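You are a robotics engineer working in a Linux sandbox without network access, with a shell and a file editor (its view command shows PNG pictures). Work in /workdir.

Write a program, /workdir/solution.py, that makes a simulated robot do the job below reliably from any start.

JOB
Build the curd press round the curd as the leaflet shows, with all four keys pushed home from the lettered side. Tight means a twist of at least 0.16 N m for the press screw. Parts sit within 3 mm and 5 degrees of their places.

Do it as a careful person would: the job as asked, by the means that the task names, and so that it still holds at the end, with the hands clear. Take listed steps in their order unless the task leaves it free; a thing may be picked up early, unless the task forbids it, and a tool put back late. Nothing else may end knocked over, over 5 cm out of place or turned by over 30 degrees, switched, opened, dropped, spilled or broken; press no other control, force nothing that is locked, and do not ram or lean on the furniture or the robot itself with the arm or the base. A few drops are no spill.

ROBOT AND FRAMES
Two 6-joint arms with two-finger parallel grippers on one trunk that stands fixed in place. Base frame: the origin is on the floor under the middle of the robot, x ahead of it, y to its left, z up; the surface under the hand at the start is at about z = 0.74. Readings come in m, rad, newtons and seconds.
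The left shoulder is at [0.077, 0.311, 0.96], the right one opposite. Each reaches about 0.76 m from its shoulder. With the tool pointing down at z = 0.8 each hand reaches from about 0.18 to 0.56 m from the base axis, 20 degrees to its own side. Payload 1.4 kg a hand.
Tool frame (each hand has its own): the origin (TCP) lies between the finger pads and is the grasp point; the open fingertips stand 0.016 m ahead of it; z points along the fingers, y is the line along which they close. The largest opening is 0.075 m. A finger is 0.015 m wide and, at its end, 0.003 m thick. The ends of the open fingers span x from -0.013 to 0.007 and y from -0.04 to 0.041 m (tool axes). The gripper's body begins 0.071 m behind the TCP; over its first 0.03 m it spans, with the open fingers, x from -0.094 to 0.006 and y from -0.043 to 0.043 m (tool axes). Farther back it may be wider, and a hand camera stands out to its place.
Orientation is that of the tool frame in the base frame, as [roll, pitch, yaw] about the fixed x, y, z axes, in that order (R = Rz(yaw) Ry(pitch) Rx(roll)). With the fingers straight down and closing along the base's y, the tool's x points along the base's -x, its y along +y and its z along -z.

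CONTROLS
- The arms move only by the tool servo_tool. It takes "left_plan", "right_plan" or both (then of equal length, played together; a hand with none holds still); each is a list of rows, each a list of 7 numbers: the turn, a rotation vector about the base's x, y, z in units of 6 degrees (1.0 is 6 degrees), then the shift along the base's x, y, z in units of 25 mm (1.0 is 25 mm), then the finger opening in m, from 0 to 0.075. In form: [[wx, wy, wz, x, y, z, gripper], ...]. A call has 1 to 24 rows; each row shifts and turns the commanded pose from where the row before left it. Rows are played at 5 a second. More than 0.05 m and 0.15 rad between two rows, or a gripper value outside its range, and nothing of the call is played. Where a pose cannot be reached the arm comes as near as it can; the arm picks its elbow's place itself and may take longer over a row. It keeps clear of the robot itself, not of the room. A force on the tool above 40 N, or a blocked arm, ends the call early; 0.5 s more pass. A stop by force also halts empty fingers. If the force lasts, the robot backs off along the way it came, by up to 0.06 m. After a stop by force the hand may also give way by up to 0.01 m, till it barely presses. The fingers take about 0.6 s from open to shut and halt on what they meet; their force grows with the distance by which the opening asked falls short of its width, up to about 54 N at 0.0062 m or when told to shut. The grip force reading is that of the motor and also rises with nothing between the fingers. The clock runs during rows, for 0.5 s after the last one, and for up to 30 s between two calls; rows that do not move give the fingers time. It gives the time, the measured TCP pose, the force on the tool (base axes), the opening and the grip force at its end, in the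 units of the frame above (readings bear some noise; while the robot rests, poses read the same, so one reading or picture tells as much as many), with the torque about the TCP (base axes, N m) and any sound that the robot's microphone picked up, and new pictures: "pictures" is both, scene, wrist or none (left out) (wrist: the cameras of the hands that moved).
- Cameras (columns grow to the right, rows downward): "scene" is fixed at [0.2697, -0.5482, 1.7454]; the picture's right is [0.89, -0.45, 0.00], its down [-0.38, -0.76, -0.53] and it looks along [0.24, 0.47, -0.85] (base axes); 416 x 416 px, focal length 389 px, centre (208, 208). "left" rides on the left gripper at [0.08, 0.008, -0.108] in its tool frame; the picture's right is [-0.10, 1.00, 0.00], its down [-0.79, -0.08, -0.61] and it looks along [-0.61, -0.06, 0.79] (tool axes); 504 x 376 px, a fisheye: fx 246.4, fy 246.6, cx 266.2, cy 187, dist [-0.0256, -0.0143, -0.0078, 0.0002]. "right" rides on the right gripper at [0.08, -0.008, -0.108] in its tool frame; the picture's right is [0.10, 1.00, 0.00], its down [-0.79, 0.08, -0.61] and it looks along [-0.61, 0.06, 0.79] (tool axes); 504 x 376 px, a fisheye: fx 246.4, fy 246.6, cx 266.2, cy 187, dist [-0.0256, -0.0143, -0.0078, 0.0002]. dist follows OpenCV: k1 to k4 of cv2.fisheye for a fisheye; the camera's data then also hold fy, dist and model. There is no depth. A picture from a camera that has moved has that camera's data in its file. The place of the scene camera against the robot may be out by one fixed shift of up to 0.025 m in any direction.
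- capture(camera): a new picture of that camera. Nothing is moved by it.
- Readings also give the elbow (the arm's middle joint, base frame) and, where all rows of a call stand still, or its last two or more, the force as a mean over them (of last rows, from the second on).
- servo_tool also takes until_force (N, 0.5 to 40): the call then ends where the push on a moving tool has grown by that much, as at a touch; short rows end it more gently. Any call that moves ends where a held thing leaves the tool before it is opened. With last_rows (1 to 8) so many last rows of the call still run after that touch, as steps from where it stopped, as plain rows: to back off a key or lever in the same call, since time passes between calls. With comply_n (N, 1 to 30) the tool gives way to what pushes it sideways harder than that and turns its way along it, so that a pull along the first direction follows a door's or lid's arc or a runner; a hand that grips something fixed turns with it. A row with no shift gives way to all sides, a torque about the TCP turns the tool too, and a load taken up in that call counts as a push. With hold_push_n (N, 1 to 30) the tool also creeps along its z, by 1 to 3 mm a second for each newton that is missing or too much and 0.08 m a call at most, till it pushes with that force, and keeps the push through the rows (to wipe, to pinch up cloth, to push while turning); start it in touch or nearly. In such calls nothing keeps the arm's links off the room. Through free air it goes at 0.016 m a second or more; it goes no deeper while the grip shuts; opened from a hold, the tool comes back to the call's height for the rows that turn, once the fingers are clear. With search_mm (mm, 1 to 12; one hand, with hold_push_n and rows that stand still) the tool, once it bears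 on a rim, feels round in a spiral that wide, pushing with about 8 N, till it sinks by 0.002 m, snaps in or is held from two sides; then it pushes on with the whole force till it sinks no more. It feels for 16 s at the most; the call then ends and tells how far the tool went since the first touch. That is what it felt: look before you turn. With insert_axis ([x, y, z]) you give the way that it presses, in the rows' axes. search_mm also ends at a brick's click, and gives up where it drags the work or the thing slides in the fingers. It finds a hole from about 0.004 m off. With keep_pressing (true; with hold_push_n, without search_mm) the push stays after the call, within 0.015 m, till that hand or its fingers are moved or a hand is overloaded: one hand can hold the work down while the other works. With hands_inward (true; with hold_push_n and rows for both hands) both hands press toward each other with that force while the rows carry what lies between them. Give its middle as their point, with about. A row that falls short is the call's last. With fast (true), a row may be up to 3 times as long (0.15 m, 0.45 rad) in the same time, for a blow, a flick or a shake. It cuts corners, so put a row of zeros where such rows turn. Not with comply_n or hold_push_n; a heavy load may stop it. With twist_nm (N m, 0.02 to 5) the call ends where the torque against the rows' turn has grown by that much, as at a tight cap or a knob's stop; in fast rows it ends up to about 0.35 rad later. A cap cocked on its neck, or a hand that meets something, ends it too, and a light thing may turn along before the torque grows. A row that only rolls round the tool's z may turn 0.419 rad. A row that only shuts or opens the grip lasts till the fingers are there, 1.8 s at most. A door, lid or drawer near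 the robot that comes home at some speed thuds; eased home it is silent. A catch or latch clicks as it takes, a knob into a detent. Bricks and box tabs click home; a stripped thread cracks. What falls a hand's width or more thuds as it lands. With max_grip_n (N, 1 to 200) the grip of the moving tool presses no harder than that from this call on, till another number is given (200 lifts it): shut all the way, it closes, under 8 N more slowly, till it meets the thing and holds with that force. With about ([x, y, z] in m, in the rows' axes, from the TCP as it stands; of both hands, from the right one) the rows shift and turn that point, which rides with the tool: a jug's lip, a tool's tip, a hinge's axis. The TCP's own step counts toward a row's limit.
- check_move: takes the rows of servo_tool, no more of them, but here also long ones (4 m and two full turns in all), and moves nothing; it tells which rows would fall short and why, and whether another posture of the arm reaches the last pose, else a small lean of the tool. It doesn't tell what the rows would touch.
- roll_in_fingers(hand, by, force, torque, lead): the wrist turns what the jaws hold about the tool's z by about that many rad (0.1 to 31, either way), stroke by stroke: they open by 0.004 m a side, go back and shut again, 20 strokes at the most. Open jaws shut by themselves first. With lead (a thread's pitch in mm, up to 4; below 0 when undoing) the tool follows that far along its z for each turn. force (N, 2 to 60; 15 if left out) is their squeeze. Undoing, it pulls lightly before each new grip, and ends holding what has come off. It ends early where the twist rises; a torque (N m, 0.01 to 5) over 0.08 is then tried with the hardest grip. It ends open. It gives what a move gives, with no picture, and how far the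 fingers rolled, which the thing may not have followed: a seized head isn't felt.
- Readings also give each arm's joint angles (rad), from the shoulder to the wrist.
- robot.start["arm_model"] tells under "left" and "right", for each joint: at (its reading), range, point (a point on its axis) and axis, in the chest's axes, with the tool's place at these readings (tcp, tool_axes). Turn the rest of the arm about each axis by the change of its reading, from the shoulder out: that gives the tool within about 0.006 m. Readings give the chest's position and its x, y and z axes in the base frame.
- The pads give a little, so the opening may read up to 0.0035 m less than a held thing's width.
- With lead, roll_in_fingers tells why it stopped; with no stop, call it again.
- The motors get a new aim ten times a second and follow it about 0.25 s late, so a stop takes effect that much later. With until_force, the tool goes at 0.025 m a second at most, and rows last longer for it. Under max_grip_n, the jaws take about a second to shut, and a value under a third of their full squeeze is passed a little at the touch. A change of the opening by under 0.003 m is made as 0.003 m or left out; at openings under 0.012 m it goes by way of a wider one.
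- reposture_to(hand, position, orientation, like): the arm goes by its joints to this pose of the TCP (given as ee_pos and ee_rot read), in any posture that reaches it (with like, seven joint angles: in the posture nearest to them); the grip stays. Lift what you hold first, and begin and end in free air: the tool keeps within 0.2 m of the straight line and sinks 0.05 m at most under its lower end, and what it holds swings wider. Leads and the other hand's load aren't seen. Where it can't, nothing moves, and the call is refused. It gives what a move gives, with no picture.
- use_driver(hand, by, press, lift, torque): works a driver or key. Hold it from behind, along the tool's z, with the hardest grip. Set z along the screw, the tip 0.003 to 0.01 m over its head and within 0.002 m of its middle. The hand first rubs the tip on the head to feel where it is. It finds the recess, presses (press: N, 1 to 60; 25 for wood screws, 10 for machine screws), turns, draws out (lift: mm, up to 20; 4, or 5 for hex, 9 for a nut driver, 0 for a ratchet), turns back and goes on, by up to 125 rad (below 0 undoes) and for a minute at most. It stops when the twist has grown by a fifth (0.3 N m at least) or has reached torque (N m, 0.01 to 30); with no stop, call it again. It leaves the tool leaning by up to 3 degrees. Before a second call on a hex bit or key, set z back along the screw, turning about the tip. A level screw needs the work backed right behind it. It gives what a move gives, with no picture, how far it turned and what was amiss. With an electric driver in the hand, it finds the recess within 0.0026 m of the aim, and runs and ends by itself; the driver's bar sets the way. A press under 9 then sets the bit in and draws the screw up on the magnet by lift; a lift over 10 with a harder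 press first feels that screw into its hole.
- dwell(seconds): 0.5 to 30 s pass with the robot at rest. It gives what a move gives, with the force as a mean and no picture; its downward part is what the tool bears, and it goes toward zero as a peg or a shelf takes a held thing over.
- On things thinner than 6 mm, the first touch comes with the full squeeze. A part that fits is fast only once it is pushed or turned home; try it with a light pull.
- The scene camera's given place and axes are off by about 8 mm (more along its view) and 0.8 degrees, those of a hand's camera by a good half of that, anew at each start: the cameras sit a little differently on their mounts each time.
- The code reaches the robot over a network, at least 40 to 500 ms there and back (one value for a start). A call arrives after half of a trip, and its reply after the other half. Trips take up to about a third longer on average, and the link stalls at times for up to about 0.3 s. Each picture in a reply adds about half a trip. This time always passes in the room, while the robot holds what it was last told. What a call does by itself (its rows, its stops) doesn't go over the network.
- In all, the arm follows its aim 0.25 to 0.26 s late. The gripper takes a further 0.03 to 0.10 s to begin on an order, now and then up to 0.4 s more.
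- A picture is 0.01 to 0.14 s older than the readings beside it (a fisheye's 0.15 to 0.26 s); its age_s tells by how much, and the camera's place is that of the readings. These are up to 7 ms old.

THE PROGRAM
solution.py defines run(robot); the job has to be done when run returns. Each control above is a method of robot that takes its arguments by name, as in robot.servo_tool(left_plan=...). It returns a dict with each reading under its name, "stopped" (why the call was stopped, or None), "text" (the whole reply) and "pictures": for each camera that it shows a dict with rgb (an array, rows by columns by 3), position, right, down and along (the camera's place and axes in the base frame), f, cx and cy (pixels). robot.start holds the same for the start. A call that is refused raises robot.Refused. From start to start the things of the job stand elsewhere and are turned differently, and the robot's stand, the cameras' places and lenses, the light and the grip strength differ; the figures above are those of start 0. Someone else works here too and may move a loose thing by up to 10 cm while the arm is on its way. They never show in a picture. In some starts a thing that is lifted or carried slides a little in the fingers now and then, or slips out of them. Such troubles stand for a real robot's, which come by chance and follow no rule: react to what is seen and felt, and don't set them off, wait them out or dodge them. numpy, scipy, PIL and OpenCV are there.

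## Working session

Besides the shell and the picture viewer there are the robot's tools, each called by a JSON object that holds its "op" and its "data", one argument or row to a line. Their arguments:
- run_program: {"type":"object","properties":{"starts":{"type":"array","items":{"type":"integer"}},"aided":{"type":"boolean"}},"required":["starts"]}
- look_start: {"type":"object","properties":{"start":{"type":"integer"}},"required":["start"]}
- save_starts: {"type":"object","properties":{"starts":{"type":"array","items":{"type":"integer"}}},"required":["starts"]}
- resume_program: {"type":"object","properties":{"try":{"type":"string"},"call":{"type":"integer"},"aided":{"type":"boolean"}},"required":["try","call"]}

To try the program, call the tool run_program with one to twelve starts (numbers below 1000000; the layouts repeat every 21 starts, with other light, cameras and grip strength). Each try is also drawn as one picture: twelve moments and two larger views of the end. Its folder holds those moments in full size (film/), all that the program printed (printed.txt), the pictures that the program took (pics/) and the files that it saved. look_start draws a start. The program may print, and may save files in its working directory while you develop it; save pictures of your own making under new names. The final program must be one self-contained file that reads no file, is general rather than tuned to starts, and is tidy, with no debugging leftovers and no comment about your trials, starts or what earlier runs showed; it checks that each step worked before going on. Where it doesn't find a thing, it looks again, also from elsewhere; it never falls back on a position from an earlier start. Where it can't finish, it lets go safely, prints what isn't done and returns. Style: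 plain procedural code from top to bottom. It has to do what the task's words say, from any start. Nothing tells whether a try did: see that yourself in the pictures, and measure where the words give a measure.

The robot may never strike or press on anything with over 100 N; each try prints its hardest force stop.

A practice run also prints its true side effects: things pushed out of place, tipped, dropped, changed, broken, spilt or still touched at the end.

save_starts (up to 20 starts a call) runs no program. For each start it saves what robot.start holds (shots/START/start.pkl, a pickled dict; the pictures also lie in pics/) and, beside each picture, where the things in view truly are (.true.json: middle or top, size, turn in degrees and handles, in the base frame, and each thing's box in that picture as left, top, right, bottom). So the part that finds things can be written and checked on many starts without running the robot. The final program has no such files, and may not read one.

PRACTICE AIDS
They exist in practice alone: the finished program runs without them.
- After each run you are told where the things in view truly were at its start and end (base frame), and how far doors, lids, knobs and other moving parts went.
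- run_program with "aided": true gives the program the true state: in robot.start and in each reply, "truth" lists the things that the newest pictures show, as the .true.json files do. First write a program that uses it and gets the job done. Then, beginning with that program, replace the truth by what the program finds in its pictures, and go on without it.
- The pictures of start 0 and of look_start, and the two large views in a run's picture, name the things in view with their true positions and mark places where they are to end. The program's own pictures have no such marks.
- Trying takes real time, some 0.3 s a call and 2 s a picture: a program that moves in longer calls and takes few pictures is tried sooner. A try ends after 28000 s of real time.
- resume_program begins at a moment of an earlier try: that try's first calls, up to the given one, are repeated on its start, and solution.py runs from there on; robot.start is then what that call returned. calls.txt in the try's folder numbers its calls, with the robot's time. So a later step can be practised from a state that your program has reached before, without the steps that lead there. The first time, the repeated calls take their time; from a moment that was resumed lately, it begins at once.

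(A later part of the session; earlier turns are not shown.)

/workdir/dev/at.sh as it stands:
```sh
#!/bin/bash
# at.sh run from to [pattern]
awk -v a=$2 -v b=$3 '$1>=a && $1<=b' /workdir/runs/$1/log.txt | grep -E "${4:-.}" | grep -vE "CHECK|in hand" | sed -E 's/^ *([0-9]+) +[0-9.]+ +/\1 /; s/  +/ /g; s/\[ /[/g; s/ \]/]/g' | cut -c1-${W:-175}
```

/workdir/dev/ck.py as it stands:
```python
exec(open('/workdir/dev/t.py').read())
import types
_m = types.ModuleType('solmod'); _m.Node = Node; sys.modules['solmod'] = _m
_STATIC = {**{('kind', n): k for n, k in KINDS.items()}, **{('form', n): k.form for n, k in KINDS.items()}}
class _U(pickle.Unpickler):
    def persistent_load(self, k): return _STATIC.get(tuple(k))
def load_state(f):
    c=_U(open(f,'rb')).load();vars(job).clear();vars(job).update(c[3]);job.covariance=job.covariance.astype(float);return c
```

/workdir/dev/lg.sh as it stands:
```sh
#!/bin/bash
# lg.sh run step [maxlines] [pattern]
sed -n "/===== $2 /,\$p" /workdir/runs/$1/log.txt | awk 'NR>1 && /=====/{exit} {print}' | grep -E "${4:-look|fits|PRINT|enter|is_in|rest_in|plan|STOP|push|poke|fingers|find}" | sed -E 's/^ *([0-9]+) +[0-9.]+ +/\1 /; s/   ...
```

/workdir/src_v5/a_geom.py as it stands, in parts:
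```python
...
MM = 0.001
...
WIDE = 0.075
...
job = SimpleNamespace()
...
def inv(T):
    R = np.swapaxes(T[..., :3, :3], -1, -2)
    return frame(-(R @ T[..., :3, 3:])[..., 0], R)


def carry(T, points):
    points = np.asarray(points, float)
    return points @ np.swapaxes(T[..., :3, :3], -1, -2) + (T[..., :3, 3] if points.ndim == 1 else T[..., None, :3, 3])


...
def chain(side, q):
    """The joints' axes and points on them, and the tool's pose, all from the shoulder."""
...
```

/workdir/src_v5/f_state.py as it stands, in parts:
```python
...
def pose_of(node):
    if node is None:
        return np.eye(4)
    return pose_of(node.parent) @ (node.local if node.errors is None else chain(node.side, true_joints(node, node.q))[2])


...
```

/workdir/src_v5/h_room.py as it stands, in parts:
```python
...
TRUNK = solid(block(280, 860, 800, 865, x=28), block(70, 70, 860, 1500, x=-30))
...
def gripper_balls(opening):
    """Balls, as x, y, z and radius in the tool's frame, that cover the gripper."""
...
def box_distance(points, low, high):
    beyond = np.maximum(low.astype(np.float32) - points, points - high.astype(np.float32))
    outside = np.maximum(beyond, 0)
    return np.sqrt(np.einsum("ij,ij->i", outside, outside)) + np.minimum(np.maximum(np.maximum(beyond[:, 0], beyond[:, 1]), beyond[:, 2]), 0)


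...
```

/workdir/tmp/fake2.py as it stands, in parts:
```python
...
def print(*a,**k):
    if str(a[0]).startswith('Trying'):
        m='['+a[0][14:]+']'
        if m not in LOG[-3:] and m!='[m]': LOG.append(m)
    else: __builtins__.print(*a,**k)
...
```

View /workdir/tmp/a.png

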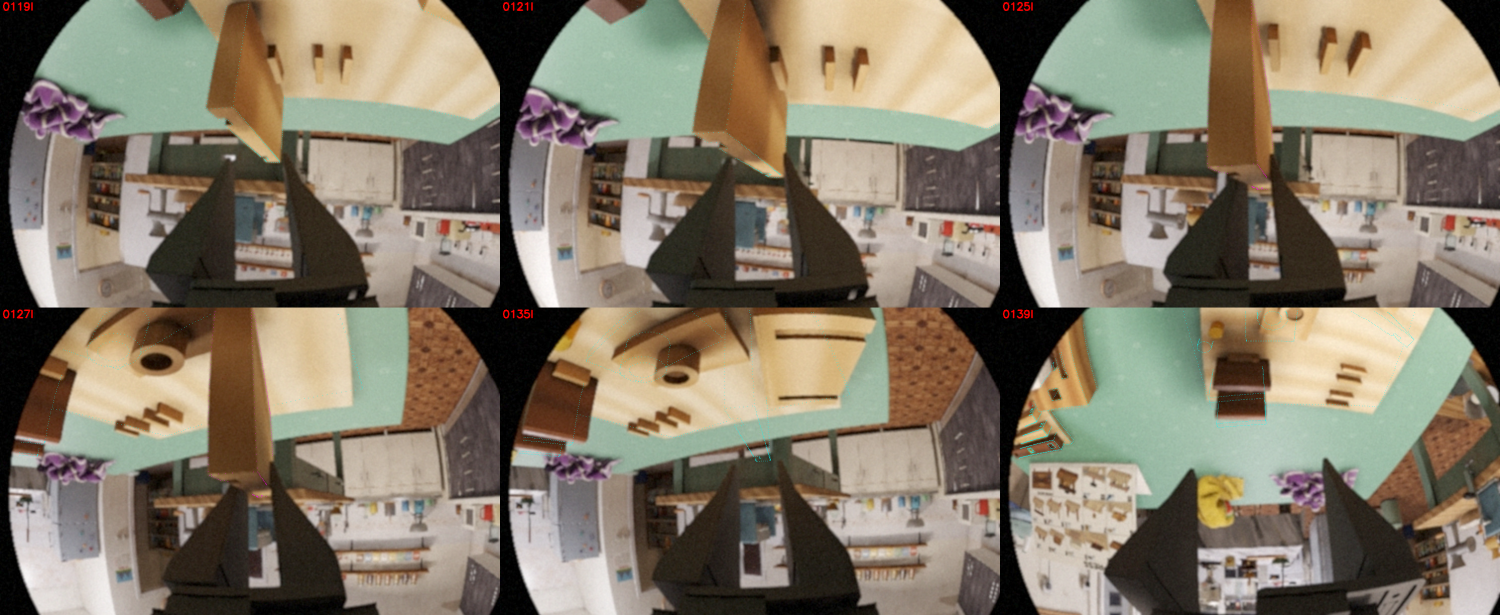

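```bash
cd /workdir && grep -h "PRINT" runs/0{17,21,22,23}_start*/log.txt | sed -E 's/^ *[0-9]+ +[0-9.]+ +PRINT //' | grep -v "not finished" | sort | uniq -c | sort -rn | head -40; grep -l "slipped" runs/0*/log.txt; echo; for s in 2 3 6 10 11 12 13 14 15 16 17; do echo "## $s: $(grep -E 'PRINT|TEXT|fits False' runs/023_start$s/log.txt | grep -v 'out of reach' | sed -E 's/^ *([0-9]+) +[0-9.]+ +/\1 /; s/PRINT Trying again: //; s/TEXT //; s/ foot.*//' | cut -c1-60 | head -14 | tr '\n' ';')"; done
```

```text
     17 Trying again: the follower is not where it was
     16 Trying again: the end board has not stayed in its place
     14 Trying again: the right arm is held up
     12 Trying again: the curd has not stayed in its place
     10 Trying again: the left arm is held up
      9 Trying again: no hand can take the screw to its place
      8 Trying again: no hand can take the pad to its place
      6 Trying again: the short key is nowhere to be seen
      6 Trying again: the screw is not where it was
      5 Trying again: the side board is nowhere to be seen
      5 Trying again: the plate did not go in
      5 Trying again: the curd did not go in
      5 Trying again: no hand can take the upright to its place
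      4 Trying again: the screw is nowhere to be seen
      4 Trying again: the left arm cannot reach far enough
      4 Trying again: the follower is nowhere to be seen
      4 Trying again: the base is not where it was
      3 Trying again: the upright did not go in
      3 Trying again: the screw slipped out of the fingers
      3 Trying again: the long key did not go in
      3 Trying again: the fingers missed the screw
      3 Trying again: the fingers do not get round the screw
      3 Trying again: the end board lies otherwise than was thought
      3 Trying again: the end board is not where it was
      2 Trying again: the pad did not go in
      2 Trying again: the long key is not where it was
      2 Trying again: the follower slipped out of the fingers
      2 Trying again: the end board slipped out of the fingers
      2 Trying again: the end board did not go in
      2 The left hand is not clear: no hand can take the pad to its place
      1 Trying again: the upright slipped out of the fingers
      1 Trying again: the upright is nowhere to be seen
      1 Trying again: the upright is not where it was
      1 Trying again: the side board slipped out of the fingers
      1 Trying again: the side board is not where it was put
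      1 Trying again: the screw lies otherwise than was thought
      1 Trying again: the right arm was stopped: stopped in row 2 (right hand): the held thing left the tool; the commanded pose is now the measured one
      1 Trying again: the right arm cannot reach far enough
      1 Trying again: the plate slipped out of the fingers
      1 Trying again: the plate is not where it was
runs/017_start11/log.txt
runs/017_start3/log.txt
runs/017_start7/log.txt
runs/021_start14/log.txt
runs/021_start15/log.txt
runs/021_start17/log.txt
runs/022_start10/log.txt
runs/023_start10/log.txt
runs/023_start14/log.txt
runs/023_start15/log.txt
runs/023_start6/log.txt

## 2: 299 fits False;627 the fingers do not get round the screw;638 the fingers do not get round the screw;643 the screw is not where it was;682 PRINT The press is not finished: the screw could not be ;
## 3: 123 fits False;127 fits False;127 the curd has not stayed in its place;
## 6: 88 fits False;191 the end board slipped out of the fingers;242 the follower slipped out of the fingers;431 the upright did not go in;732 the short key is nowhere to be seen;748 the short key is nowhere to be seen;764 the short key is nowhere to be seen;780 the short key is nowhere to be seen;796 the short key is nowhere to be seen;812 the short key is nowhere to be seen;812 PRINT The press is not finished: the short key could not;
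## 10: 132 fits False;136 fits False;136 the curd has not stayed in its place;238 the end board is not where it was;279 fits False;283 fits False;283 the end board has not stayed in its place;360 the follower is not where it was;576 the beam slipped out of the fingers;691 the screw slipped out of the fingers;717 the screw lies otherwise than was thought;724 the fingers do not get round the screw;729 the screw is not where it was;
## 11: 72 the curd lies otherwise than was thought;594 heard: thud, thud;
## 12: 271 the follower is not where it was;282 the follower is not where it was;310 fits False;314 fits False;314 the follower has not stayed in its place;424 the fingers do not get round the upright;442 the upright is nowhere to be seen;
## 13: 571 the screw is not where it was;
## 14: 210 fits False;594 the screw slipped out of the fingers;595 the right arm is held up;611 the screw is nowhere to be seen;627 the screw is nowhere to be seen;643 the screw is nowhere to be seen;659 the screw is nowhere to be seen;659 PRINT The press is not finished: the screw could not be ;
## 15: 20 the base is not where it was;60 the plate slipped out of the fingers;235 the fingers do not get round the end board;303 fits False;659 the left arm is held up;
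## 16: 39 the base is not where it was;248 the follower is not where it was;
## 17: 124 the left arm is held up;250 the pad lies otherwise than was thought;330 the upright is not where it was;595 the fingers missed the screw;
```

```bash
cd /workdir && for f in $(grep -l slipped runs/0*/log.txt); do r=$(basename $(dirname $f)); for c in $(grep "slipped" $f | awk '{print $1}'); do echo "## $r $c"; W=150 dev/at.sh $r $((c-3)) $((c+7)) "STOP|PRINT|TEXT|find|plan" | head -5; done; done 2>&1 | cut -c1-140 | head -70
```

```text
## 017_start11 67
67 STOPPED stopped in row 3 (left hand): the held thing left the tool; the commanded pose is now the measured one
67 PRINT Trying again: the curd slipped out of the fingers
69 find curd True 0.61 [340. 404. 769.]
69 plan curd left -0.0 direct pt [0. 0. 20.] lean 2 skew 0 seat [423. -7. 793.]
## 017_start3 319
319 STOPPED stopped in row 5 (right hand): the held thing left the tool; the commanded pose is now the measured one
319 PRINT Trying again: the upright slipped out of the fingers
322 find upright False 0.36 False
324 find upright True 0.64 [497. -296. 763.]
324 plan upright right -0.38 direct pt [0. 0. 115.] lean 39 skew 0 seat [517. -25. 753.]
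## 017_start7 293
291 plan follower left -0.0 direct pt [-0.03 0.03 23.04] lean 1 skew 0 seat [422. -1. 833.]
293 STOPPED stopped in row 5 (left hand): the held thing left the tool; the commanded pose is now the measured one
293 PRINT Trying again: the follower slipped out of the fingers
295 find follower False 0.34 False
297 find follower False 0.42 False
## 021_start14 22
22 STOPPED stopped in row 6 (left hand): the held thing left the tool; the commanded pose is now the measured one
22 PRINT Trying again: the base slipped out of the fingers
24 find base True 0.7 [482. 1. 765.]
24 plan base left -0.53 staging pt [0. 0. -4.] lean 18 skew 0 seat [443. 18. 780.]
## 021_start15 107
107 STOPPED stopped in row 5 (left hand): the held thing left the tool; the commanded pose is now the measured one
107 PRINT Trying again: the side board slipped out of the fingers
109 find side board True 0.7 [535. 353. 787.]
109 plan side board left -0.22 direct pt [0. 0. 72.] lean 6 skew 0 seat [412. -39. 773.]
## 021_start17 576
575 plan screw right -1.03 staging pt [0.01 0.88 17.62] lean 11 skew 0 seat [517. -399. 762.]
576 STOPPED stopped in row 4 (right hand): the held thing left the tool; the commanded pose is now the measured one
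576 PRINT Trying again: the screw slipped out of the fingers
578 find screw False 0.0 False
580 find screw False 0.54 False
## 022_start10 211
211 STOPPED stopped in row 5 (left hand): the held thing left the tool; the commanded pose is now the measured one
211 PRINT Trying again: the end board slipped out of the fingers
213 find end board False 0.43 False
215 find end board True 0.68 [537. 199. 781.]
215 plan end board left -0.42 direct pt [0. 0. 60.] lean 24 skew 0 seat [482. -13. 785.]
## 023_start10 576
576 STOPPED stopped in row 5 (right hand): the held thing left the tool; the commanded pose is now the measured one
576 PRINT Trying again: the beam slipped out of the fingers
578 find beam True 0.68 [589. -338. 761.]
578 plan beam right -0.77 direct pt [0. 0. 15.] lean 25 skew 6 seat [430. -3. 886.]
## 023_start10 691
690 plan screw right -1.26 staging pt [-0.09 -0.13 55.52] lean 33 skew 0 seat [548. -288. 762.]
691 STOPPED stopped in row 7 (right hand): the held thing left the tool; the commanded pose is now the measured one
691 PRINT Trying again: the screw slipped out of the fingers
693 find screw False 0.0 False
695 find screw False 0.53 False
## 023_start14 594
594 STOPPED stopped in row 6 (right hand): the held thing left the tool; the commanded pose is now the measured one
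594 PRINT Trying again: the screw slipped out of the fingers
595 PRINT Trying again: the right arm is held up
597 find screw False 0.41 False
599 find screw False 0.39 False
## 023_start15 60
58 plan plate left -0.27 direct pt [-0.12 -0.09 12.32] lean 0 skew 0 seat [419. 3. 782.]
60 STOPPED stopped in row 5 (left hand): the held thing left the tool; the commanded pose is now the measured one
60 PRINT Trying again: the plate slipped out of the fingers
62 find plate True 0.69 [471. 371. 756.]
62 plan plate left -0.82 direct pt [0. 0. 13.] lean 0 skew 0 seat [419. 3. 782.]
## 023_start6 191
191 STOPPED stopped in row 5 (left hand): the held thing left the tool; the commanded pose is now the measured one
191 PRINT Trying again: the end board slipped out of the fingers
193 find end board False 0.54 False
195 find end board True 0.64 [593. 157. 781.]
195 plan end board left -0.94 direct pt [0. 0. 60.] lean 25 skew 6 seat [368. -13. 785.]
## 023_start6 242
242 STOPPED stopped in row 5 (left hand): the held thing left the tool; the commanded pose is now the measured one
```

```bash
cd /workdir && W=165 dev/at.sh 023_start6 345 479 "plan|PRINT|fits|=====|enter|toe|rest_in|is_in|push|TEXT" | sed -E 's/TEXT right hand out of reach.*row [0-9]+: //' | head -75
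```

```text
348 fits True foot [1.1 -0.1 -0.1] rot [0.2 -0.4 0.5] [] -> foot [0.5 -0.1 -0.1] rot [0.1 -0.1 1.1]
348 ===== 11 upright
348 plan upright right -0.65 direct pt [0. 0. 100.] lean 42 skew 0 seat [320. 0. 753.]
356 plan upright right -0.12 direct pt [-1.65 0. 100.96] lean 42 skew 0 seat [320. 0. 753.]
365 set_toe 2 foot [-3.2 4.4 33.9] rot [7.2 6.8 0.2] toe [-3.4 4.6 30.8] F [0. -0. -0.8]
366 enter 2 foot [5.6 -1.9 32.7] rot [7.1 6.3 -0.4] toe [5.3 -1.8 29.6] F [1.3 -1.3 -1.]
367 enter 2 foot [-0.3 -1.5 23.5] rot [-0. 0.4 -0.1] F [0. -0. -1.5]
368 the arm would meet the robot's body; short by 0.004 m and 0.017 rad)
368 push 1 foot [-0.7 -0.8 23.6] rot [0.1 0.4 0.] F [0. 0. 0.]
369 the arm would meet the robot's body; short by 0.009 m and 0.017 rad)
369 push 7 foot [-0.7 -1.1 23.5] rot [0. 0.4 -0.1] F [0. -0. -1.5]
370 the arm would meet the robot's body; short by 0.012 m and 0.017 rad)
370 push 7 foot [-0.7 -1.1 23.5] rot [0. 0.4 -0.1] F [0. -0. -3.]
371 the arm would meet the robot's body; short by 0.006 m and 0.017 rad)
371 rest_in 2 foot [-0.7 -1.1 23.5] rot [0. 0.4 -0.1] F [0. -0. -1.4]
373 is_in False foot [0.1 0.1 22.9] rot [1. 0.3 0.3]
381 set_toe 2 foot [-2. 4.6 34.6] rot [7.4 6.6 0.] toe [-2.2 4.8 31.4] F [0. -0. -0.8]
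382 enter 2 foot [5. -0.6 33.5] rot [7.4 6.4 -0.6] toe [4.7 -0.5 30.3] F [1.3 -1.3 -1.]
383 enter 2 foot [-1.8 0. 24.] rot [0.4 0.7 -0.2] F [0. -0. -1.5]
384 the arm would meet the robot's body; short by 0.005 m and 0.017 rad)
384 push 1 foot [-2.2 0.5 23.8] rot [0.4 0.8 -0.1] F [0. 0. 0.]
385 the arm would meet the robot's body; short by 0.008 m and 0.017 rad)
385 push 7 foot [-2.2 0.2 23.9] rot [0.4 0.8 -0.2] F [0. -0. -1.5]
386 the arm would meet the robot's body; short by 0.011 m and 0.017 rad)
386 push 7 foot [-2.2 0.2 23.9] rot [0.4 0.8 -0.2] F [0. -0. -3.]
387 the arm would meet the robot's body; short by 0.006 m and 0.017 rad)
387 rest_in 2 foot [-2.2 0.2 23.9] rot [0.4 0.8 -0.2] F [0. -0. -1.4]
389 is_in False foot [0.3 -0.1 23.4] rot [0.5 -0.3 -0.1]
398 set_toe 2 foot [-2.8 5.5 34.3] rot [7.5 6.8 0.] toe [-3. 5.8 31.1] F [0. -0. -0.8]
399 enter 2 foot [5.1 -0.4 33.2] rot [7.5 6.3 -0.6] toe [4.8 -0.3 30.] F [1.3 -1.3 -1.]
400 enter 2 foot [-1.9 0.2 23.3] rot [0.3 0.9 -0.3] F [0. -0. -1.5]
401 push 1 foot [-2.4 0.5 21.7] rot [0.3 1. -0.5] F [0. 0. 0.]
402 the arm would meet the robot's body; short by 0.004 m and 0.017 rad)
402 push 7 foot [-2.9 0. 17.4] rot [-0.1 1.1 0.4] F [0. -0. -1.5]
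403 the arm would meet the robot's body; short by 0.004 m and 0.017 rad)
403 push 1 foot [-3. -0.1 17.3] rot [-0.1 1.1 0.4] F [0. 0. 0.]
404 the arm would meet the robot's body; short by 0.007 m and 0.017 rad)
404 push 7 foot [-3. -0. 17.3] rot [-0.1 1.1 0.4] F [0. -0. -1.5]
405 the arm would meet the robot's body; short by 0.012 m and 0.017 rad)
405 push 7 foot [-3.1 -0. 17.3] rot [-0.1 1.1 0.4] F [0. -0. -3.]
406 the arm would meet the robot's body; short by 0.005 m and 0.017 rad)
406 rest_in 2 foot [-3.1 -0. 17.3] rot [-0.1 1.1 0.4] F [0. -0. -1.4]
408 is_in False foot [0.4 -1.1 17.3] rot [-0.5 -0.5 0.7]
413 set_toe 2 foot [-5.1 3.8 34.5] rot [7.8 7.4 -0.1] toe [-5.3 4.1 31.1] F [0. -0. -0.8]
414 enter 2 foot [2.9 -1.3 34.7] rot [7.3 6.6 -0.3] toe [2.6 -1.1 31.6] F [1.3 -1.3 -1.]
422 set_toe 2 foot [-2.3 4.8 33.6] rot [7.7 7.2 -0.1] toe [-2.5 5. 30.3] F [0. -0. -0.8]
423 enter 2 foot [5.1 -0.3 32.4] rot [7.2 6.7 -0.3] toe [4.9 -0.2 29.2] F [1.3 -1.3 -1.]
424 enter 2 foot [-0.6 -1. 22.2] rot [0.1 0.9 -0.2] F [0. -0. -1.5]
425 the arm would meet the robot's body; short by 0.004 m and 0.017 rad)
425 push 1 foot [-1.1 -1.2 22.1] rot [0.1 0.8 -0.4] F [0. 0. 0.]
426 the arm would meet the robot's body; short by 0.008 m and 0.017 rad)
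426 push 7 foot [-1.1 -0.7 22.2] rot [0.2 0.8 -0.4] F [0. -0. -1.5]
427 the arm would meet the robot's body; short by 0.011 m and 0.017 rad)
427 push 7 foot [-1.1 -0.7 22.2] rot [0.2 0.8 -0.4] F [0. -0. -3.]
428 the arm would meet the robot's body; short by 0.006 m and 0.017 rad)
428 rest_in 2 foot [-1.1 -0.6 22.2] rot [0.2 0.8 -0.4] F [0. -0. -1.4]
430 is_in False foot [-0.1 0. 22.1] rot [0.1 0.4 0.1]
431 PRINT Trying again: the upright did not go in
439 plan upright right -1.0 staging pt [19.9 -0.16 98.67] lean 47 skew 0 seat [537. 218. 763.]
444 set_toe 2 foot [0.1 1.3 3.4] rot [-0.2 -0.2 -0.] toe [0.1 1.3 3.4] F [0. 0. 0.]
445 push 1 foot [0.9 1.1 2.6] rot [-0. -0.3 -0.1] toe [0.9 1.1 2.6] F [0. 0. 0.]
446 push 7 foot [0.9 -0.8 1.3] rot [-0.1 -0.2 -0.4] toe [0.9 -0.8 1.3] F [0. 0. -1.5]
447 rest_in 2 foot [-0.2 -1. 0.2] rot [-0.3 -0.1 -0.2] toe [-0.2 -1. 0.2] F [0. 0. -1.4]
450 fits True foot [-0.5 -0.7 0.1] rot [0.2 -0. 0.3] [] -> foot [-0.5 -0.7 0.1] rot [0.2 -0. 0.3]
450 plan upright right -0.43 direct pt [0. 0. 100.] lean 51 skew 0 seat [317. 2. 752.]
458 plan upright right -0.07 direct pt [1.73 0.11 99.48] lean 51 skew 0 seat [317. 2. 752.]
467 set_toe 2 foot [-2.6 4. 34.3] rot [7.3 6.8 -0.] toe [-2.8 4.2 31.1] F [0. -0. -0.8]
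468 enter 2 foot [0.3 0.6 32.] rot [7.2 6.5 -0.] toe [0.1 0.8 28.9] F [1.3 -1.4 -1.]
469 enter 2 foot [-0.1 0.1 24.5] rot [0.2 0.1 -0.1] F [0. -0. -1.5]
470 push 1 foot [-0.2 0.4 18.2] rot [0.1 -0.3 -0.2] F [0. 0. 0.]
471 push 1 foot [-0.3 0.2 7.] rot [0.2 -0.3 -0.1] F [0. 0. 0.]
472 push 1 foot [0. 0.6 1.4] rot [0.1 -0.4 -0.3] F [0. 0. 0.]
473 rest_in 2 foot [-0.4 0.7 1.1] rot [0.2 -0.6 0.1] F [-0. 0. -1.4]
475 is_in True foot [-0.2 0.7 1.1] rot [0.3 -0.1 0.]
479 fits True foot [-0.1 0. 1.2] rot [0. 0.2 0.1] [] -> foot [0.1 -0.1 0.6] rot [0. 0.2 0.3]
```

```bash
cd /workdir && cat src/h_room.py
```

```text
# ---------------------------------------------------------------- room to move

def solid(*blocks):
    return SimpleNamespace(boxes=np.array(blocks), low=np.min(blocks, (0, 1)), high=np.max(blocks, (0, 1)))


TRUNK = solid(block(280, 860, 800, 865, x=28), block(70, 70, 860, 1500, x=-30))
BEYOND_REACH = solid(*[block(400, 800, 740, top, x=near + 200, y=y) for near, top, y in ((690, 785, -400), (710, 835, -400), (740, 1000, -400), (760, 1000, 400))])
LINK = solid(block(300, 80, -40, 75, x=125))
BERTH = 50 * MM
LOOSE_ROOM = np.array([[-1.5], [1.5]]) * MM


def gripper_solid(opening):
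    reach = opening / MM / 2
    return solid(*[block(8 - back, thick, top, bottom, x=(8 + back) / 2, y=s * (reach + thick / 2)) for s in BOTH
                   for back, thick, top, bottom in ((-16, 4, 2, 16), (-30, 7, -14, 2), (-50, 15, -35, -14), (-78, 24, -60, -35))],
                 block(106, 100, -101, -60, x=-41), block(76, 76, -275, -101, x=-44), block(115, 40, -150, -100, x=48))


def gripper_balls(opening):
    """Balls, as x, y, z and radius in the tool's frame, that cover the gripper."""
    balls = [(x, s * (opening / MM / 2 + r), z, r) for s in BOTH
             for z, back, r in ((15.3, -8, 1.5), (8, -13, 2), (0, -20, 2.6), (-10, -28, 3.2), (-22, -38, 5), (-36, -54, 8), (-50, -70, 11.5))
             for x in np.linspace(back + r, 9 - r, 4)]
    balls += [(x, y, -76, 20) for x in (-78, -53, -28, -3) for y in (-34, 0, 34)]
    balls += [(-44, 0, -110, 48), (-44, 0, -160, 48), (87, 0, -117, 28), (55, 0, -128, 18), (25, 0, -135, 18)]
    return np.array(balls) * MM


def posture(arm, T):
    """The joint readings at which the tool truly is at T."""
    return joints_for(arm.side, inv(pose_of(arm.parent)) @ T) - true_joints(arm, 0)


def tool_at(arm, q):
    return pose_of(arm.parent) @ chain(arm.side, true_joints(arm, q))[2]


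def arm_solids(arm, q, opening):
    axes, points, T = chain(arm.side, true_joints(arm, q))
    shoulder = pose_of(arm.parent)
    links = [(unit(b - a), a) for a, b in zip(points[1:3], points[2:4])]
    return [(gripper_solid(opening), shoulder @ T)] + [
        (LINK, shoulder @ frame(start, np.column_stack([way, axes[1], np.cross(way, axes[1])]))) for way, start in links]


def other_arm(arm):
    return job.arms[arm is job.arms[0]]


def cleats():
    return [(solid(*CLEATS[hand]), tray.local) for hand, tray in zip(HANDS, job.trays) if tray.local is not None]


def obstacles(*but):
    """The shapes and poses of all that the arms have to keep clear of, besides each other; a lost thing counts where it last was."""
    things = [(thing.form if thing.parent or thing in (job.base, *job.trays) else solid(*thing.form.boxes + LOOSE_ROOM), pose_of(thing))
              for thing in known_things() if thing not in but]
    return things + cleats() + [(TRUNK, np.eye(4)), (BEYOND_REACH, np.eye(4))]


def box_distance(points, low, high):
    beyond = np.maximum(low.astype(np.float32) - points, points - high.astype(np.float32))
    outside = np.maximum(beyond, 0)
    return np.sqrt(np.einsum("ij,ij->i", outside, outside)) + np.minimum(np.maximum(np.maximum(beyond[:, 0], beyond[:, 1]), beyond[:, 2]), 0)


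def clearance(centres, radii, solids, far=50 * MM, floor=TABLE):
    """For each set of balls, the least distance to the table and the solids, up to far."""
    flat = centres.reshape(-1, 3).astype(np.float32)
    radii = np.broadcast_to(radii, centres.shape[:-1]).ravel().astype(np.float32)
    room = np.minimum(flat[:, 2] - floor - radii, far)
    for form, T in solids:
        corners = carry(T, corners_of([np.array([form.low, form.high])])[0])
        near = np.arange(len(flat))
        for axis in (2, 1, 0):
            near = near[np.abs(flat[near, axis] - corners[:, axis].mean()) < np.ptp(corners[:, axis]) / 2 + radii[near] + far]
        local = carry(inv(T), flat[near]).astype(np.float32)
        for box in form.boxes if len(near) else ():
            room[near] = np.minimum(room[near], box_distance(local, *box) - radii[near])
    return room.reshape(centres.shape[:-1]).min(-1, initial=far)


def arm_room(arm, q, opening, solids, load=(), **bounds):
    """The clearance of an arm at each of the postures q; load are points that ride with the tool."""
    _, points, T = chain(arm.side, true_joints(arm, q))
    balls = np.vstack([gripper_balls(opening), np.pad(np.reshape(load, (-1, 3)), ((0, 0), (0, 1)))])
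    links = [points[..., 2, :] + share * (points[..., 3, :] - points[..., 2, :]) for share in (0, 0.25, 0.5, 0.75, 1)]
    centres = np.concatenate([carry(T, balls[:, :3]), np.stack(links, -2)], -2)
    return clearance(carry(pose_of(arm.parent), centres), np.r_[balls[:, 3], [55 * MM] * 5], solids, **bounds)


def arm_gap(arm, q, solids):
    """How much more than their berth lies between an arm at each of the postures q and the solids of the other one."""
    return arm_room(arm, q, WIDE, solids, load_of(arm), far=job.berth + 30 * MM, floor=0) - job.berth


def load_of(arm):
    if arm.held is None:
        return ()
    return carry(arm.held.local, arm.held.form.points[::max(1, len(arm.held.form.points) // 150)])


def raised(arm, q, height, inward):
    """A posture with the tool higher up and nearer the shoulder, leaning outward as far as that takes."""
    T = tool_at(arm, q)
    across = unit(np.cross(T[:3, 3] - pose_of(arm.parent)[:3, 3], Z))
    options = posture(arm, nudged(T, np.array([[*across * lean, *(np.cross(across, Z) * inward + height * Z)] for lean in np.arange(0, 1, 0.1)])))
    possible = (leeway(options) > min(0.05, leeway(q)) - 1e-6) & (np.abs(options - q).max(1) < 1.5)
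    return options[possible.argmax()] if possible.any() else q - [0, height / 0.4, 0, 0, 0, 0]


def arch(start, over_start, over_goal, goal):
    t = np.linspace(0, 1, 16 + int(np.abs(goal - start) @ [25, 25, 20, 10, 10, 8]))[:, None]
    s = 1 - t
    return s ** 5 * start + (5 * s ** 4 * t + 10 * s ** 3 * t ** 2) * over_start + (10 * s ** 2 * t ** 3 + 5 * s * t ** 4) * over_goal + t ** 5 * goal


def route(arm, goal, opening):
    """Postures that lead clear of everything to the posture goal, arching as high as needed; None if there are none."""
    other, load, ends = other_arm(arm), load_of(arm), np.array([arm.q, goal])
    solids, screens = obstacles(arm.held), arm_solids(other, other.q, other.width)

    def rooms(q):
        return np.array([arm_room(arm, q, opening, solids, load) - 20 * MM, arm_gap(arm, q, screens)])

    at_ends = rooms(ends)[:, None]
    lifts = np.array([(0, 0), (30, 0), (60, 0), (100, 0), (70, 60), (150, 0), (140, 100), (220, 0), (200, 160)]) * MM
    overs = [[raised(arm, q, *lift) for lift in lifts] for q in ends]
    best = -7 * MM, None
    for i, j in sorted(itertools.product(range(len(lifts)), repeat=2), key=lambda pair: pair[0] ** 2 + pair[1] ** 2):
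        path = arch(arm.q, overs[0][i], overs[1][j], goal)
        if leeway(path).min() < min(0.03, leeway(ends).min()) - 0.01:
            continue
        away = norm(tool_at(arm, path)[:, None, :3, 3] - tool_at(arm, ends)[:, :3, 3])
        spare = (rooms(path) - np.minimum(0, (at_ends - 1 * MM + 0.15 * away).min(-1))).min()
        best = max(best, (spare, path), key=lambda pair: pair[0])
        if spare >= -1e-6:
            break
    return best[1]
```

```bash
cd /workdir && cat dev/dbg.py; grep -c "robot's body" runs/0{17,21,22,23}_start*/log.txt | grep -v ":0"; ls runs/023_start6/v | grep pkl | head -300 | tr '\n' ' ' | cut -c1-1500; cat src/a_geom.py | sed -n 95,184p
```

```text
exec(open('/workdir/dev/ck.py').read())
exec('def why'+open('/workdir/dev/study.py').read().split('def why')[1])
import glob,collections
def last(run): return load_state(sorted(glob.glob(f'/workdir/runs/{run}/v/*.pkl'))[-1])
def named(n): return [t for t in job.things if t.name==n]
def reasons(arm,thing,T,col='tool'):
    tb=GRASPS[thing.name];c=collections.Counter()
    for G,w in zip(getattr(tb,col),tb.width):
        if (T@G)[2,2]<-.3:
            r=why(arm,T@G,opening_for(w),[thing])
            if r.startswith('IK'): c['IK']+=1
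            else:
                p=r.split(' ',2); c['ok' if float(p[1])>-1 and float(p[0][2:])>.03 else 'lw' if float(p[1])>-1 else p[2]]+=1
    return c.most_common(8)
def scene():
    for t in known_things(): print(t.name,(carry(pose_of(t),middle_of(t.form))/MM).round(),round(yaw_of(pose_of(t))/DEG),'lost'*t.lost,end='; ')
    print()
runs/023_start6/log.txt:17
0018.pkl 0020.pkl 0022.pkl 0026.pkl 0028.pkl 0034.pkl 0037.pkl 0039.pkl 0042.pkl 0044.pkl 0048.pkl 0052.pkl 0053.pkl 0055.pkl 0056.pkl 0061.pkl 0062.pkl 0065.pkl 0066.pkl 0068.pkl 0070.pkl 0076.pkl 0077.pkl 0079.pkl 0080.pkl 0087.pkl 0088.pkl 0091.pkl 0092.pkl 0094.pkl 0096.pkl 0100.pkl 0104.pkl 0105.pkl 0107.pkl 0108.pkl 0115.pkl 0116.pkl 0119.pkl 0120.pkl 0122.pkl 0124.pkl 0130.pkl 0133.pkl 0134.pkl 0136.pkl 0137.pkl 0143.pkl 0144.pkl 0147.pkl 0148.pkl 0150.pkl 0152.pkl 0156.pkl 0160.pkl 0161.pkl 0163.pkl 0164.pkl 0178.pkl 0179.pkl 0182.pkl 0183.pkl 0185.pkl 0187.pkl 0193.pkl 0195.pkl 0197.pkl 0199.pkl 0203.pkl 0207.pkl 0208.pkl 0210.pkl 0211.pkl 0213.pkl 0214.pkl 0230.pkl 0231.pkl 0234.pkl 0235.pkl 0237.pkl 0239.pkl 0244.pkl 0246.pkl 0248.pkl 0253.pkl 0258.pkl 0259.pkl 0261.pkl 0262.pkl 0267.pkl 0268.pkl 0271.pkl 0272.pkl 0275.pkl 0277.pkl 0281.pkl 0283.pkl 0289.pkl 0292.pkl 0294.pkl 0298.pkl 0301.pkl 0302.pkl 0304.pkl 0305.pkl 0307.pkl 0308.pkl 0313.pkl 0314.pkl 0317.pkl 0318.pkl 0321.pkl 0323.pkl 0328.pkl 0332.pkl 0333.pkl 0335.pkl 0336.pkl 0343.pkl 0344.pkl 0347.pkl 0348.pkl 0350.pkl 0352.pkl 0356.pkl 0360.pkl 0361.pkl 0363.pkl 0364.pkl 0372.pkl 0373.pkl 0376.pkl 0377.pkl 0379.pkl 0380.pkl 0388.pkl 0389.pkl 0393.pkl 0394.pkl 0396.pkl 0397.pkl 0407.pkl 0408.pkl 0411.pkl 0412.pkl 0417.pkl 0418.pkl 0420.pkl 0421.pkl 0429.pkl 0430.pkl 0433.pkl 0435.pkl 0437.pkl 0439.pkl 0442.pkl 0450.pkl 0452.pkl 0454.pkl 0458.pkl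 0462.pkl 0463.pkl 0465.pkl 0466.pkl 0474.pkl 0475.pkl 0478.p


def between(A, B, count):
    return nudged(A, np.linspace(0, 1, count)[:, None] * gap(A, B))


def pivot(point, vector):
    """The motion that turns by a rotation vector about a point."""
    return frame(point, turn(vector)) @ frame(-np.asarray(point, float))


def yaw_of(T):
    return np.arctan2(T[1, 0], T[0, 0])


def wrap(angle, period=2 * np.pi):
    return (angle + period / 2) % period - period / 2


def norm(v):
    return np.linalg.norm(v, axis=-1)


def unit(v):
    return v / (norm(v)[..., None] + 1e-12)


def aim(yaw, lean=0.0, roll=0.0):
    """Tool orientation, from degrees: fingers down, leaning by lean toward the direction yaw, then rolled."""
    return rz(yaw * DEG) @ ry(-lean * DEG) @ rz(roll * DEG) @ DOWN


# ---------------------------------------------------------------- the arms' kinematics

JOINT_LOW = np.array([-2.58, -1.53, 0.24, -1.536, 0.035, -2.059])
JOINT_HIGH = np.array([3.01, 2.05, 3.05, 1.536, 3.107, 2.059])
JOINT_FLEX = np.array([0.13, 0.13, 0.13, 0.067, 0.067, 0.067])
JOINT_STIFFNESS = np.array([80, 80, 80, 10, 10, 10]) / (1 + JOINT_FLEX)
JOINT_BACKLASH = np.array([1.6, 0, 0, 0, 0.5, 0]) * 1e-3
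JOINT_STICKING = np.array([4.2, 6.0, 1.8, 2.1, 4.9, 3.0]) * 1e-3
UPPER_ARM = np.array([0, 0, 0.264])
FOREARM = np.array([0.245, 0, 0.06])
WRIST = 0.074
WRIST_TO_TCP = np.array([0.044, 0, 0.1663])


def chain(side, q):
    """The joints' axes and points on them, and the tool's pose, all from the shoulder."""
    R = rz(-side * q[..., 0])
    p = 0.02 * R[..., 0]
    axes, points = [-side * R[..., 2]], [0 * p]
    for angle, link in ((q[..., 1], UPPER_ARM), (q[..., 2] - np.pi / 2, FOREARM), (q[..., 3] - np.pi / 2, -WRIST * Z)):
        axes.append(R[..., 1])
        points.append(p)
        R = R @ ry(angle)
        p = p + R @ link
    axes.append(side * R[..., 0])
    R = R @ rx(side * (q[..., 4] - np.pi / 2))
    axes.append(side * R[..., 2])
    R = R @ rz(side * q[..., 5]) @ DOWN
    return np.stack(axes, -2), np.stack(points + [p, p], -2), frame(p + R @ WRIST_TO_TCP, R)


def joints_for(side, T):
    """Joint angles for a tool pose given from the shoulder; NaN where the arm is too short."""
    w = T[..., :3, 3] - T[..., :3, :3] @ WRIST_TO_TCP
    heading = np.arctan2(w[..., 1], w[..., 0])
    M = rz(-heading) @ T[..., :3, :3] @ DOWN
    pitch = np.arctan2(M[..., 0, 2], M[..., 2, 2])
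    x, z = np.hypot(w[..., 0], w[..., 1]) - 0.02 + WRIST * np.sin(pitch), w[..., 2] + WRIST * np.cos(pitch)
    a, b = norm(UPPER_ARM), norm(FOREARM)
    cosine = (x * x + z * z - a * a - b * b) / (2 * a * b)
    bend = np.arccos(np.where(np.abs(cosine) < 1, cosine, np.nan))
    lift = np.arctan2(x, z) - np.arctan2(b * np.sin(bend), a + b * cosine)
    elbow = bend + np.arctan2(FOREARM[2], FOREARM[0])
    return np.stack([-side * heading, lift, elbow, pitch - lift - elbow + np.pi,
                     np.pi / 2 - side * np.arcsin(np.clip(M[..., 1, 2], -1, 1)), side * np.arctan2(M[..., 1, 0], M[..., 1, 1])], -1)


def leeway(q):
    """How far the nearest joint is from its limit, or the arm from being stretched; below 0 out of reach."""
    free = np.minimum(np.minimum(q - JOINT_LOW, JOINT_HIGH - q).min(-1), 0.5 * (q[..., 2] - 0.4))
    return np.nan_to_num(np.minimum(free, 1.25 - np.abs(q[..., 4] - np.pi / 2)), nan=-1.0)


def nominal_mount(side):
    along = unit(np.array([-0.61, -0.061 * side, 0.79]))
    right = np.array([-0.1 * side, 1, 0])
    right = unit(right - along * (right @ along))
    return frame([0.08, 0.008 * side, -0.108], np.column_stack([right, np.cross(along, right), along]))
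```

```bash
cd /workdir && cat > tmp/t1.py <<'E'
exec(open('/workdir/dev/dbg.py').read())
np.set_printoptions(precision=3,suppress=True,linewidth=170)
for c in (356,360,364,372,388,407,429,462,474):
    load_state(f'runs/023_start6/v/{c:04d}.pkl'); a=job.arms[1]
    T=pose_of(a); b=gripper_balls(WIDE); P=carry(T,b[:,:3])
    d=[box_distance(P.astype(np.float32),*bx)-b[:,3] for bx in TRUNK.boxes]
    k=d[0].argmin()
    ax,pts,_=chain(a.side,a.q)
    print(c,'q',a.q,'tcp',(T[:3,3]/MM).round(),'z',T[:3,2],'x',T[:3,0],'slab',(d[0].min()/MM).round(),(b[k]/MM).round(),(P[k]/MM).round(),'held',(inv(a.held.local)[:3,3]/MM).round() if a.held else '')
print((carry(pose_of(a.parent),pts)/MM).round())
E
python3 tmp/t1.py; W=165 dev/at.sh 023_start6 356 364 look
```

```text
356 q [-0.34   1.169  0.822  1.308  0.861 -1.948] tcp [ 548. -393.  791.] z [ 0.079  0.665 -0.743] x [-0.071 -0.739 -0.67 ] slab 316.0 [ -2.  49. -50.  12.] [ 495. -419.  830.] held [  6.  -0. 108.]
360 q [ 1.237  0.331  2.009  0.583  2.261 -1.711] tcp [321. -12. 910.] z [ 0.649 -0.087 -0.756] x [ 0.712 -0.283  0.643] slab 42.0 [-78.  34. -76.  20.] [207. -16. 913.] held [  6.  -0. 108.]
364 q [ 1.307  0.387  1.98   0.634  2.29  -1.609] tcp [302.  -5. 900.] z [ 0.654 -0.11  -0.748] x [ 0.702 -0.281  0.655] slab 22.0 [-78.  34. -76.  20.] [188.  -7. 902.] held [ 27.   0. 104.]
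372 q [ 1.363  0.534  1.908  0.693  2.393 -1.563] tcp [294.   6. 881.] z [ 0.71  -0.184 -0.679] x [ 0.655 -0.182  0.734] slab -4.0 [-78.  34. -76.  20.] [180.   1. 875.] held [ 27.  -0. 104.]
388 q [ 1.363  0.549  1.873  0.741  2.382 -1.546] tcp [293.   7. 882.] z [ 0.697 -0.201 -0.688] x [ 0.664 -0.181  0.726] slab -3.0 [-78.  34. -76.  20.] [179.   4. 878.] held [ 27.  -0. 105.]
407 q [ 1.358  0.557  1.873  0.732  2.36  -1.566] tcp [293.   8. 876.] z [ 0.681 -0.201 -0.704] x [ 0.684 -0.17   0.71 ] slab -5.0 [-78.  34. -76.  20.] [179.   3. 875.] held [ 27.  -0. 105.]
429 q [ 1.364  0.585  1.833  0.791  2.396 -1.519] tcp [293.   7. 881.] z [ 0.7   -0.232 -0.675] x [ 0.654 -0.169  0.737] slab -4.0 [-78.  34. -76.  20.] [179.   5. 876.] held [ 27.  -1. 105.]
462 q [ 1.204  0.299  1.959  0.663  2.096 -1.739] tcp [316.  -7. 910.] z [ 0.533 -0.055 -0.844] x [ 0.799 -0.295  0.524] slab 53.0 [-78.  34. -76.  20.] [204. -13. 929.] held [  8.   0. 107.]
474 q [ 1.279  0.533  1.917  0.618  2.257 -1.672] tcp [308.   4. 860.] z [ 0.616 -0.172 -0.769] x [ 0.742 -0.203  0.639] slab 7.0 [-78.  34. -76.  20.] [194.   0. 868.] held [  8.   0. 106.]
[[  70. -302.  960.]
 [  75. -283.  960.]
 [ 113. -155. 1187.]
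 [ 172.   39. 1037.]
 [ 174.   44.  963.]
 [ 174.   44.  963.]]
356 look r uprigh! 0.31/304/13 d0.0,0.0 T d[-1. 2. -22.] tilt 90 yaw -179.0
360 look r base 0.91/295/0 d0.3,0.0 | side b! 0.26/153/0 d0.0,0.0 | follow! 0.37/289/3 d0.0,0.0 | uprigh! 0.39/457/2 d0.0,0.0 T [-71. -10.4 104.3] est [-92.3 -9.7 10
361 look l base 0.74/688/1 d0.4,0.1 | side b! 0.28/294/0 d0.0,0.0 | uprigh 0.27/523/26 d22.4,1.6 T [-71. -10.4 103.4] est [-70.1 -10.3 105.3] tilt 10 yaw -1.0
363 look r base 0.91/294/1 d0.5,0.1 | uprigh 0.59/622/9 d0.6,1.9 T [-92.3 -7.8 95.3] est [-91.1 -7.8 96.5] tilt 9 yaw -1.0
364 look l base 0.71/651/2 d0.1,0.0 | uprigh 0.61/666/1 d0.3,0.2 T [-92.3 -7.8 95.3] est [-91.3 -7.7 96.5] tilt 9 yaw -1.0
```

```bash
cd /workdir && W=150 dev/at.sh 023_start12 410 460 "plan|PRINT|fits|=====|find|uprigh|move" | head -50; for s in 2 13 15 17; do echo "## $s"; dev/lg.sh 023_start$s 10 9 "plan|PRINT|is_in F" | cut -c1-110;  done; dev/lg.sh 023_start17 11 9 "plan|PRINT|is_in F" | cut -c1-110
```

```text
410 look r uprigh 0.71/441/2 d0.1,0.6 T d[-0. 2. -1.] tilt 90 yaw -136.0
411 move r at [417. -328. 783.] len 10 err [0.3 -1.1 0.3] w 25.2
415 fingers r 35.0 -> 35.3 F 0.0 moved [-0.1 0.1 -0.]
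416 move r at [417. -323. 817.] len 45 err [-0.5 1.6 -2.] w 35.3
417 look r uprigh 0.67/553/0 d0.8,0.4 T d[0. 2. 0.] tilt 90 yaw 167.0
417 fits True foot [-0.1 1.5 -0.] rot [-0. 0.1 -0.3] [] -> foot [-0.1 1.5 -0.] rot [-0. 0.1 -0.3]
417 plan upright right -0.53 direct pt [0. 0. 115.] lean 42 skew 0 seat [518. -25. 753.]
418 move r at [406. -376. 805.] len 56 err [-0.8 0.7 0.8] w 35.3
419 look r uprigh 0.66/590/2 d1.2,0.2 T d[0. 2. 0.] tilt 90 yaw 167.0
420 move r at [413. -360. 785.] len 27 err [2. -1.5 0.9] w 35.3
421 look r uprigh 0.74/597/1 d0.4,0.1 T d[-0. 2. 0.] tilt 90 yaw 167.0
422 move r at [414. -350. 775.] len 20 err [1.1 -3.5 5.] w 35.3
423 move r at [415. -350. 774.] len 6 err [2.1 -3.6 4.1] w 35.3
424 move r at [404. -368. 795.] len 40 err [-3.3 7.9 -8.4] w 35.3
424 PRINT Trying again: the fingers do not get round the upright
426 move l at [291. 450. 1002.] len 473 err [1.4 0.3 1.7] w 27.4
427 move r at [426. -151. 997.] len 299 err [-0.6 0.5 -2.4] w 74.9
428 find upright False 0.33 False
429 move r at [483. -327. 981.] len 185 err [-0.1 -0.8 1.6] w 74.9
430 find upright False 0.27 False
431 move r at [378. -344. 980.] len 108 err [-0.1 -0. -1.2] w 74.9
432 find upright False 0.31 False
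433 move r at [339. -359. 978.] len 42 err [-0.5 0.7 -0.5] w 74.9
434 find upright False 0.0 False
435 move l at [441. 105. 993.] len 374 err [0.9 -2.3 -3.7] w 74.9
436 find upright False 0.33 False
437 move l at [310. 335. 972.] len 264 err [-3.1 -0.7 4.5] w 74.9
438 find upright False 0.36 False
439 move l at [508. 368. 970.] len 200 err [-0.1 -1.9 -3.6] w 74.9
440 find upright False 0.36 False
441 move l at [340. 373. 1001.] len 171 err [2.8 1.5 1.3] w 74.9
442 find upright False 0.36 False
442 PRINT Trying again: the upright is nowhere to be seen
443 move r at [447. -137. 1009.] len 249 err [-0.2 1.3 -0.4] w 74.9
444 find upright False 0.41 False
445 move r at [309. -298. 979.] len 215 err [1.8 1.5 0.7] w 74.9
446 find upright False 0.54 False
447 move r at [503. -368. 977.] len 207 err [0.3 1.5 -2.1] w 74.9
448 find upright False 0.54 False
449 move r at [345. -369. 994.] len 162 err [2.5 -0.7 -0.5] w 74.9
450 find upright True 0.59 [420. -315. 763.]
450 plan upright right -1.07 staging pt [0. 0. 100.] lean 0 skew 0 seat [399. -253. 763.]
451 move r at [416. -324. 819.] len 196 err [-1.1 1.5 0.9] w 34.9
452 look r uprigh 0.78/546/3 d1.0,0.6 T d[-1. 2. 0.] tilt 90 yaw 167.0
453 move r at [418. -325. 791.] len 28 err [0.4 0.3 0.6] w 34.9
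454 look r uprigh 0.85/697/4 d1.0,0.3 T d[-1. 2. 0.] tilt 90 yaw 167.0
455 move r at [418. -326. 773.] len 19 err [-0.1 -0.1 -0.1] w 34.9
456 fingers r 0.0 -> 25.2 F 56.2 moved [-0.1 -0. -0.6]
457 move r at [416. -327. 795.] len 25 err [-1.3 -0.8 -2.2] w 25.2
458 look r uprigh 0.76/538/1 d0.9,0.4 T d[-0. 2. 0.] tilt 90 yaw -177.0
## 2
303 plan upright right -1.33 staging pt [0. 0. 100.] lean 42 skew 0 seat [323. -0. 753.]
312 plan upright right -0.95 staging pt [-0.17 -0.05 99.68] lean 42 skew 0 seat [323. -0. 753.]
348 plan upright left -0.13 direct pt [0. 0. 100.] lean 39 skew 0 seat [516. -51. 753.]
359 plan upright left -0.07 direct pt [0.2 -0.17 99.63] lean 39 skew 0 seat [516. -51. 753.]
## 13
289 plan upright right -1.96 staging pt [0. 0. 100.] lean 21 skew 0 seat [575. 63. 753.]
298 plan upright right -1.9 staging pt [-0.68 0.04 99.24] lean 21 skew 0 seat [575. 63. 753.]
309 plan upright right -0.46 direct pt [0. 0. 115.] lean 39 skew 0 seat [516. -25. 753.]
320 plan upright right -0.11 direct pt [0.52 0.06 114.55] lean 39 skew 0 seat [516. -25. 753.]
## 15
332 plan upright right -3.41 staging pt [0. 0. 125.] lean 30 skew 0 seat [321. 26. 753.]
340 plan upright right -3.83 staging pt [0.14 0.01 124.41] lean 30 skew 0 seat [481. -398. 763.]
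349 plan upright right -1.05 direct pt [0. 0. 125.] lean 36 skew 0 seat [515. -23. 753.]
359 plan upright right -0.12 direct pt [0.23 0.03 125.57] lean 36 skew 0 seat [515. -23. 753.]
## 17
282 plan upright right -0.95 staging pt [0. 0. 100.] lean 1 skew 0 seat [494. -132. 753.]
290 plan upright right -0.95 staging pt [-0.74 0.01 100.38] lean 1 skew 0 seat [494. -132. 753.]
298 plan upright left -0.47 direct pt [0. 0. 115.] lean 39 skew 0 seat [521. -38. 753.]
308 plan upright left -0.17 direct pt [-1.6 -0.07 115.57] lean 38 skew 0 seat [521. -38. 753.]
327 plan upright right -0.5 direct pt [0. 0. 100.] lean 39 skew 0 seat [327. 14. 753.]
330 PRINT Trying again: the upright is not where it was
332 plan upright right -0.85 staging pt [0. 0. 100.] lean 6 skew 0 seat [585. -454. 763.]
343 plan upright right -0.84 staging pt [0.52 0. 100.75] lean 6 skew 0 seat [585. -454. 763.]
353 plan upright right -0.34 direct pt [0. 0. 100.] lean 45 skew 0 seat [328. 14. 753.]
364 plan upright right -0.09 direct pt [-0.88 0. 99.76] lean 45 skew 0 seat [328. 14. 753.]
```

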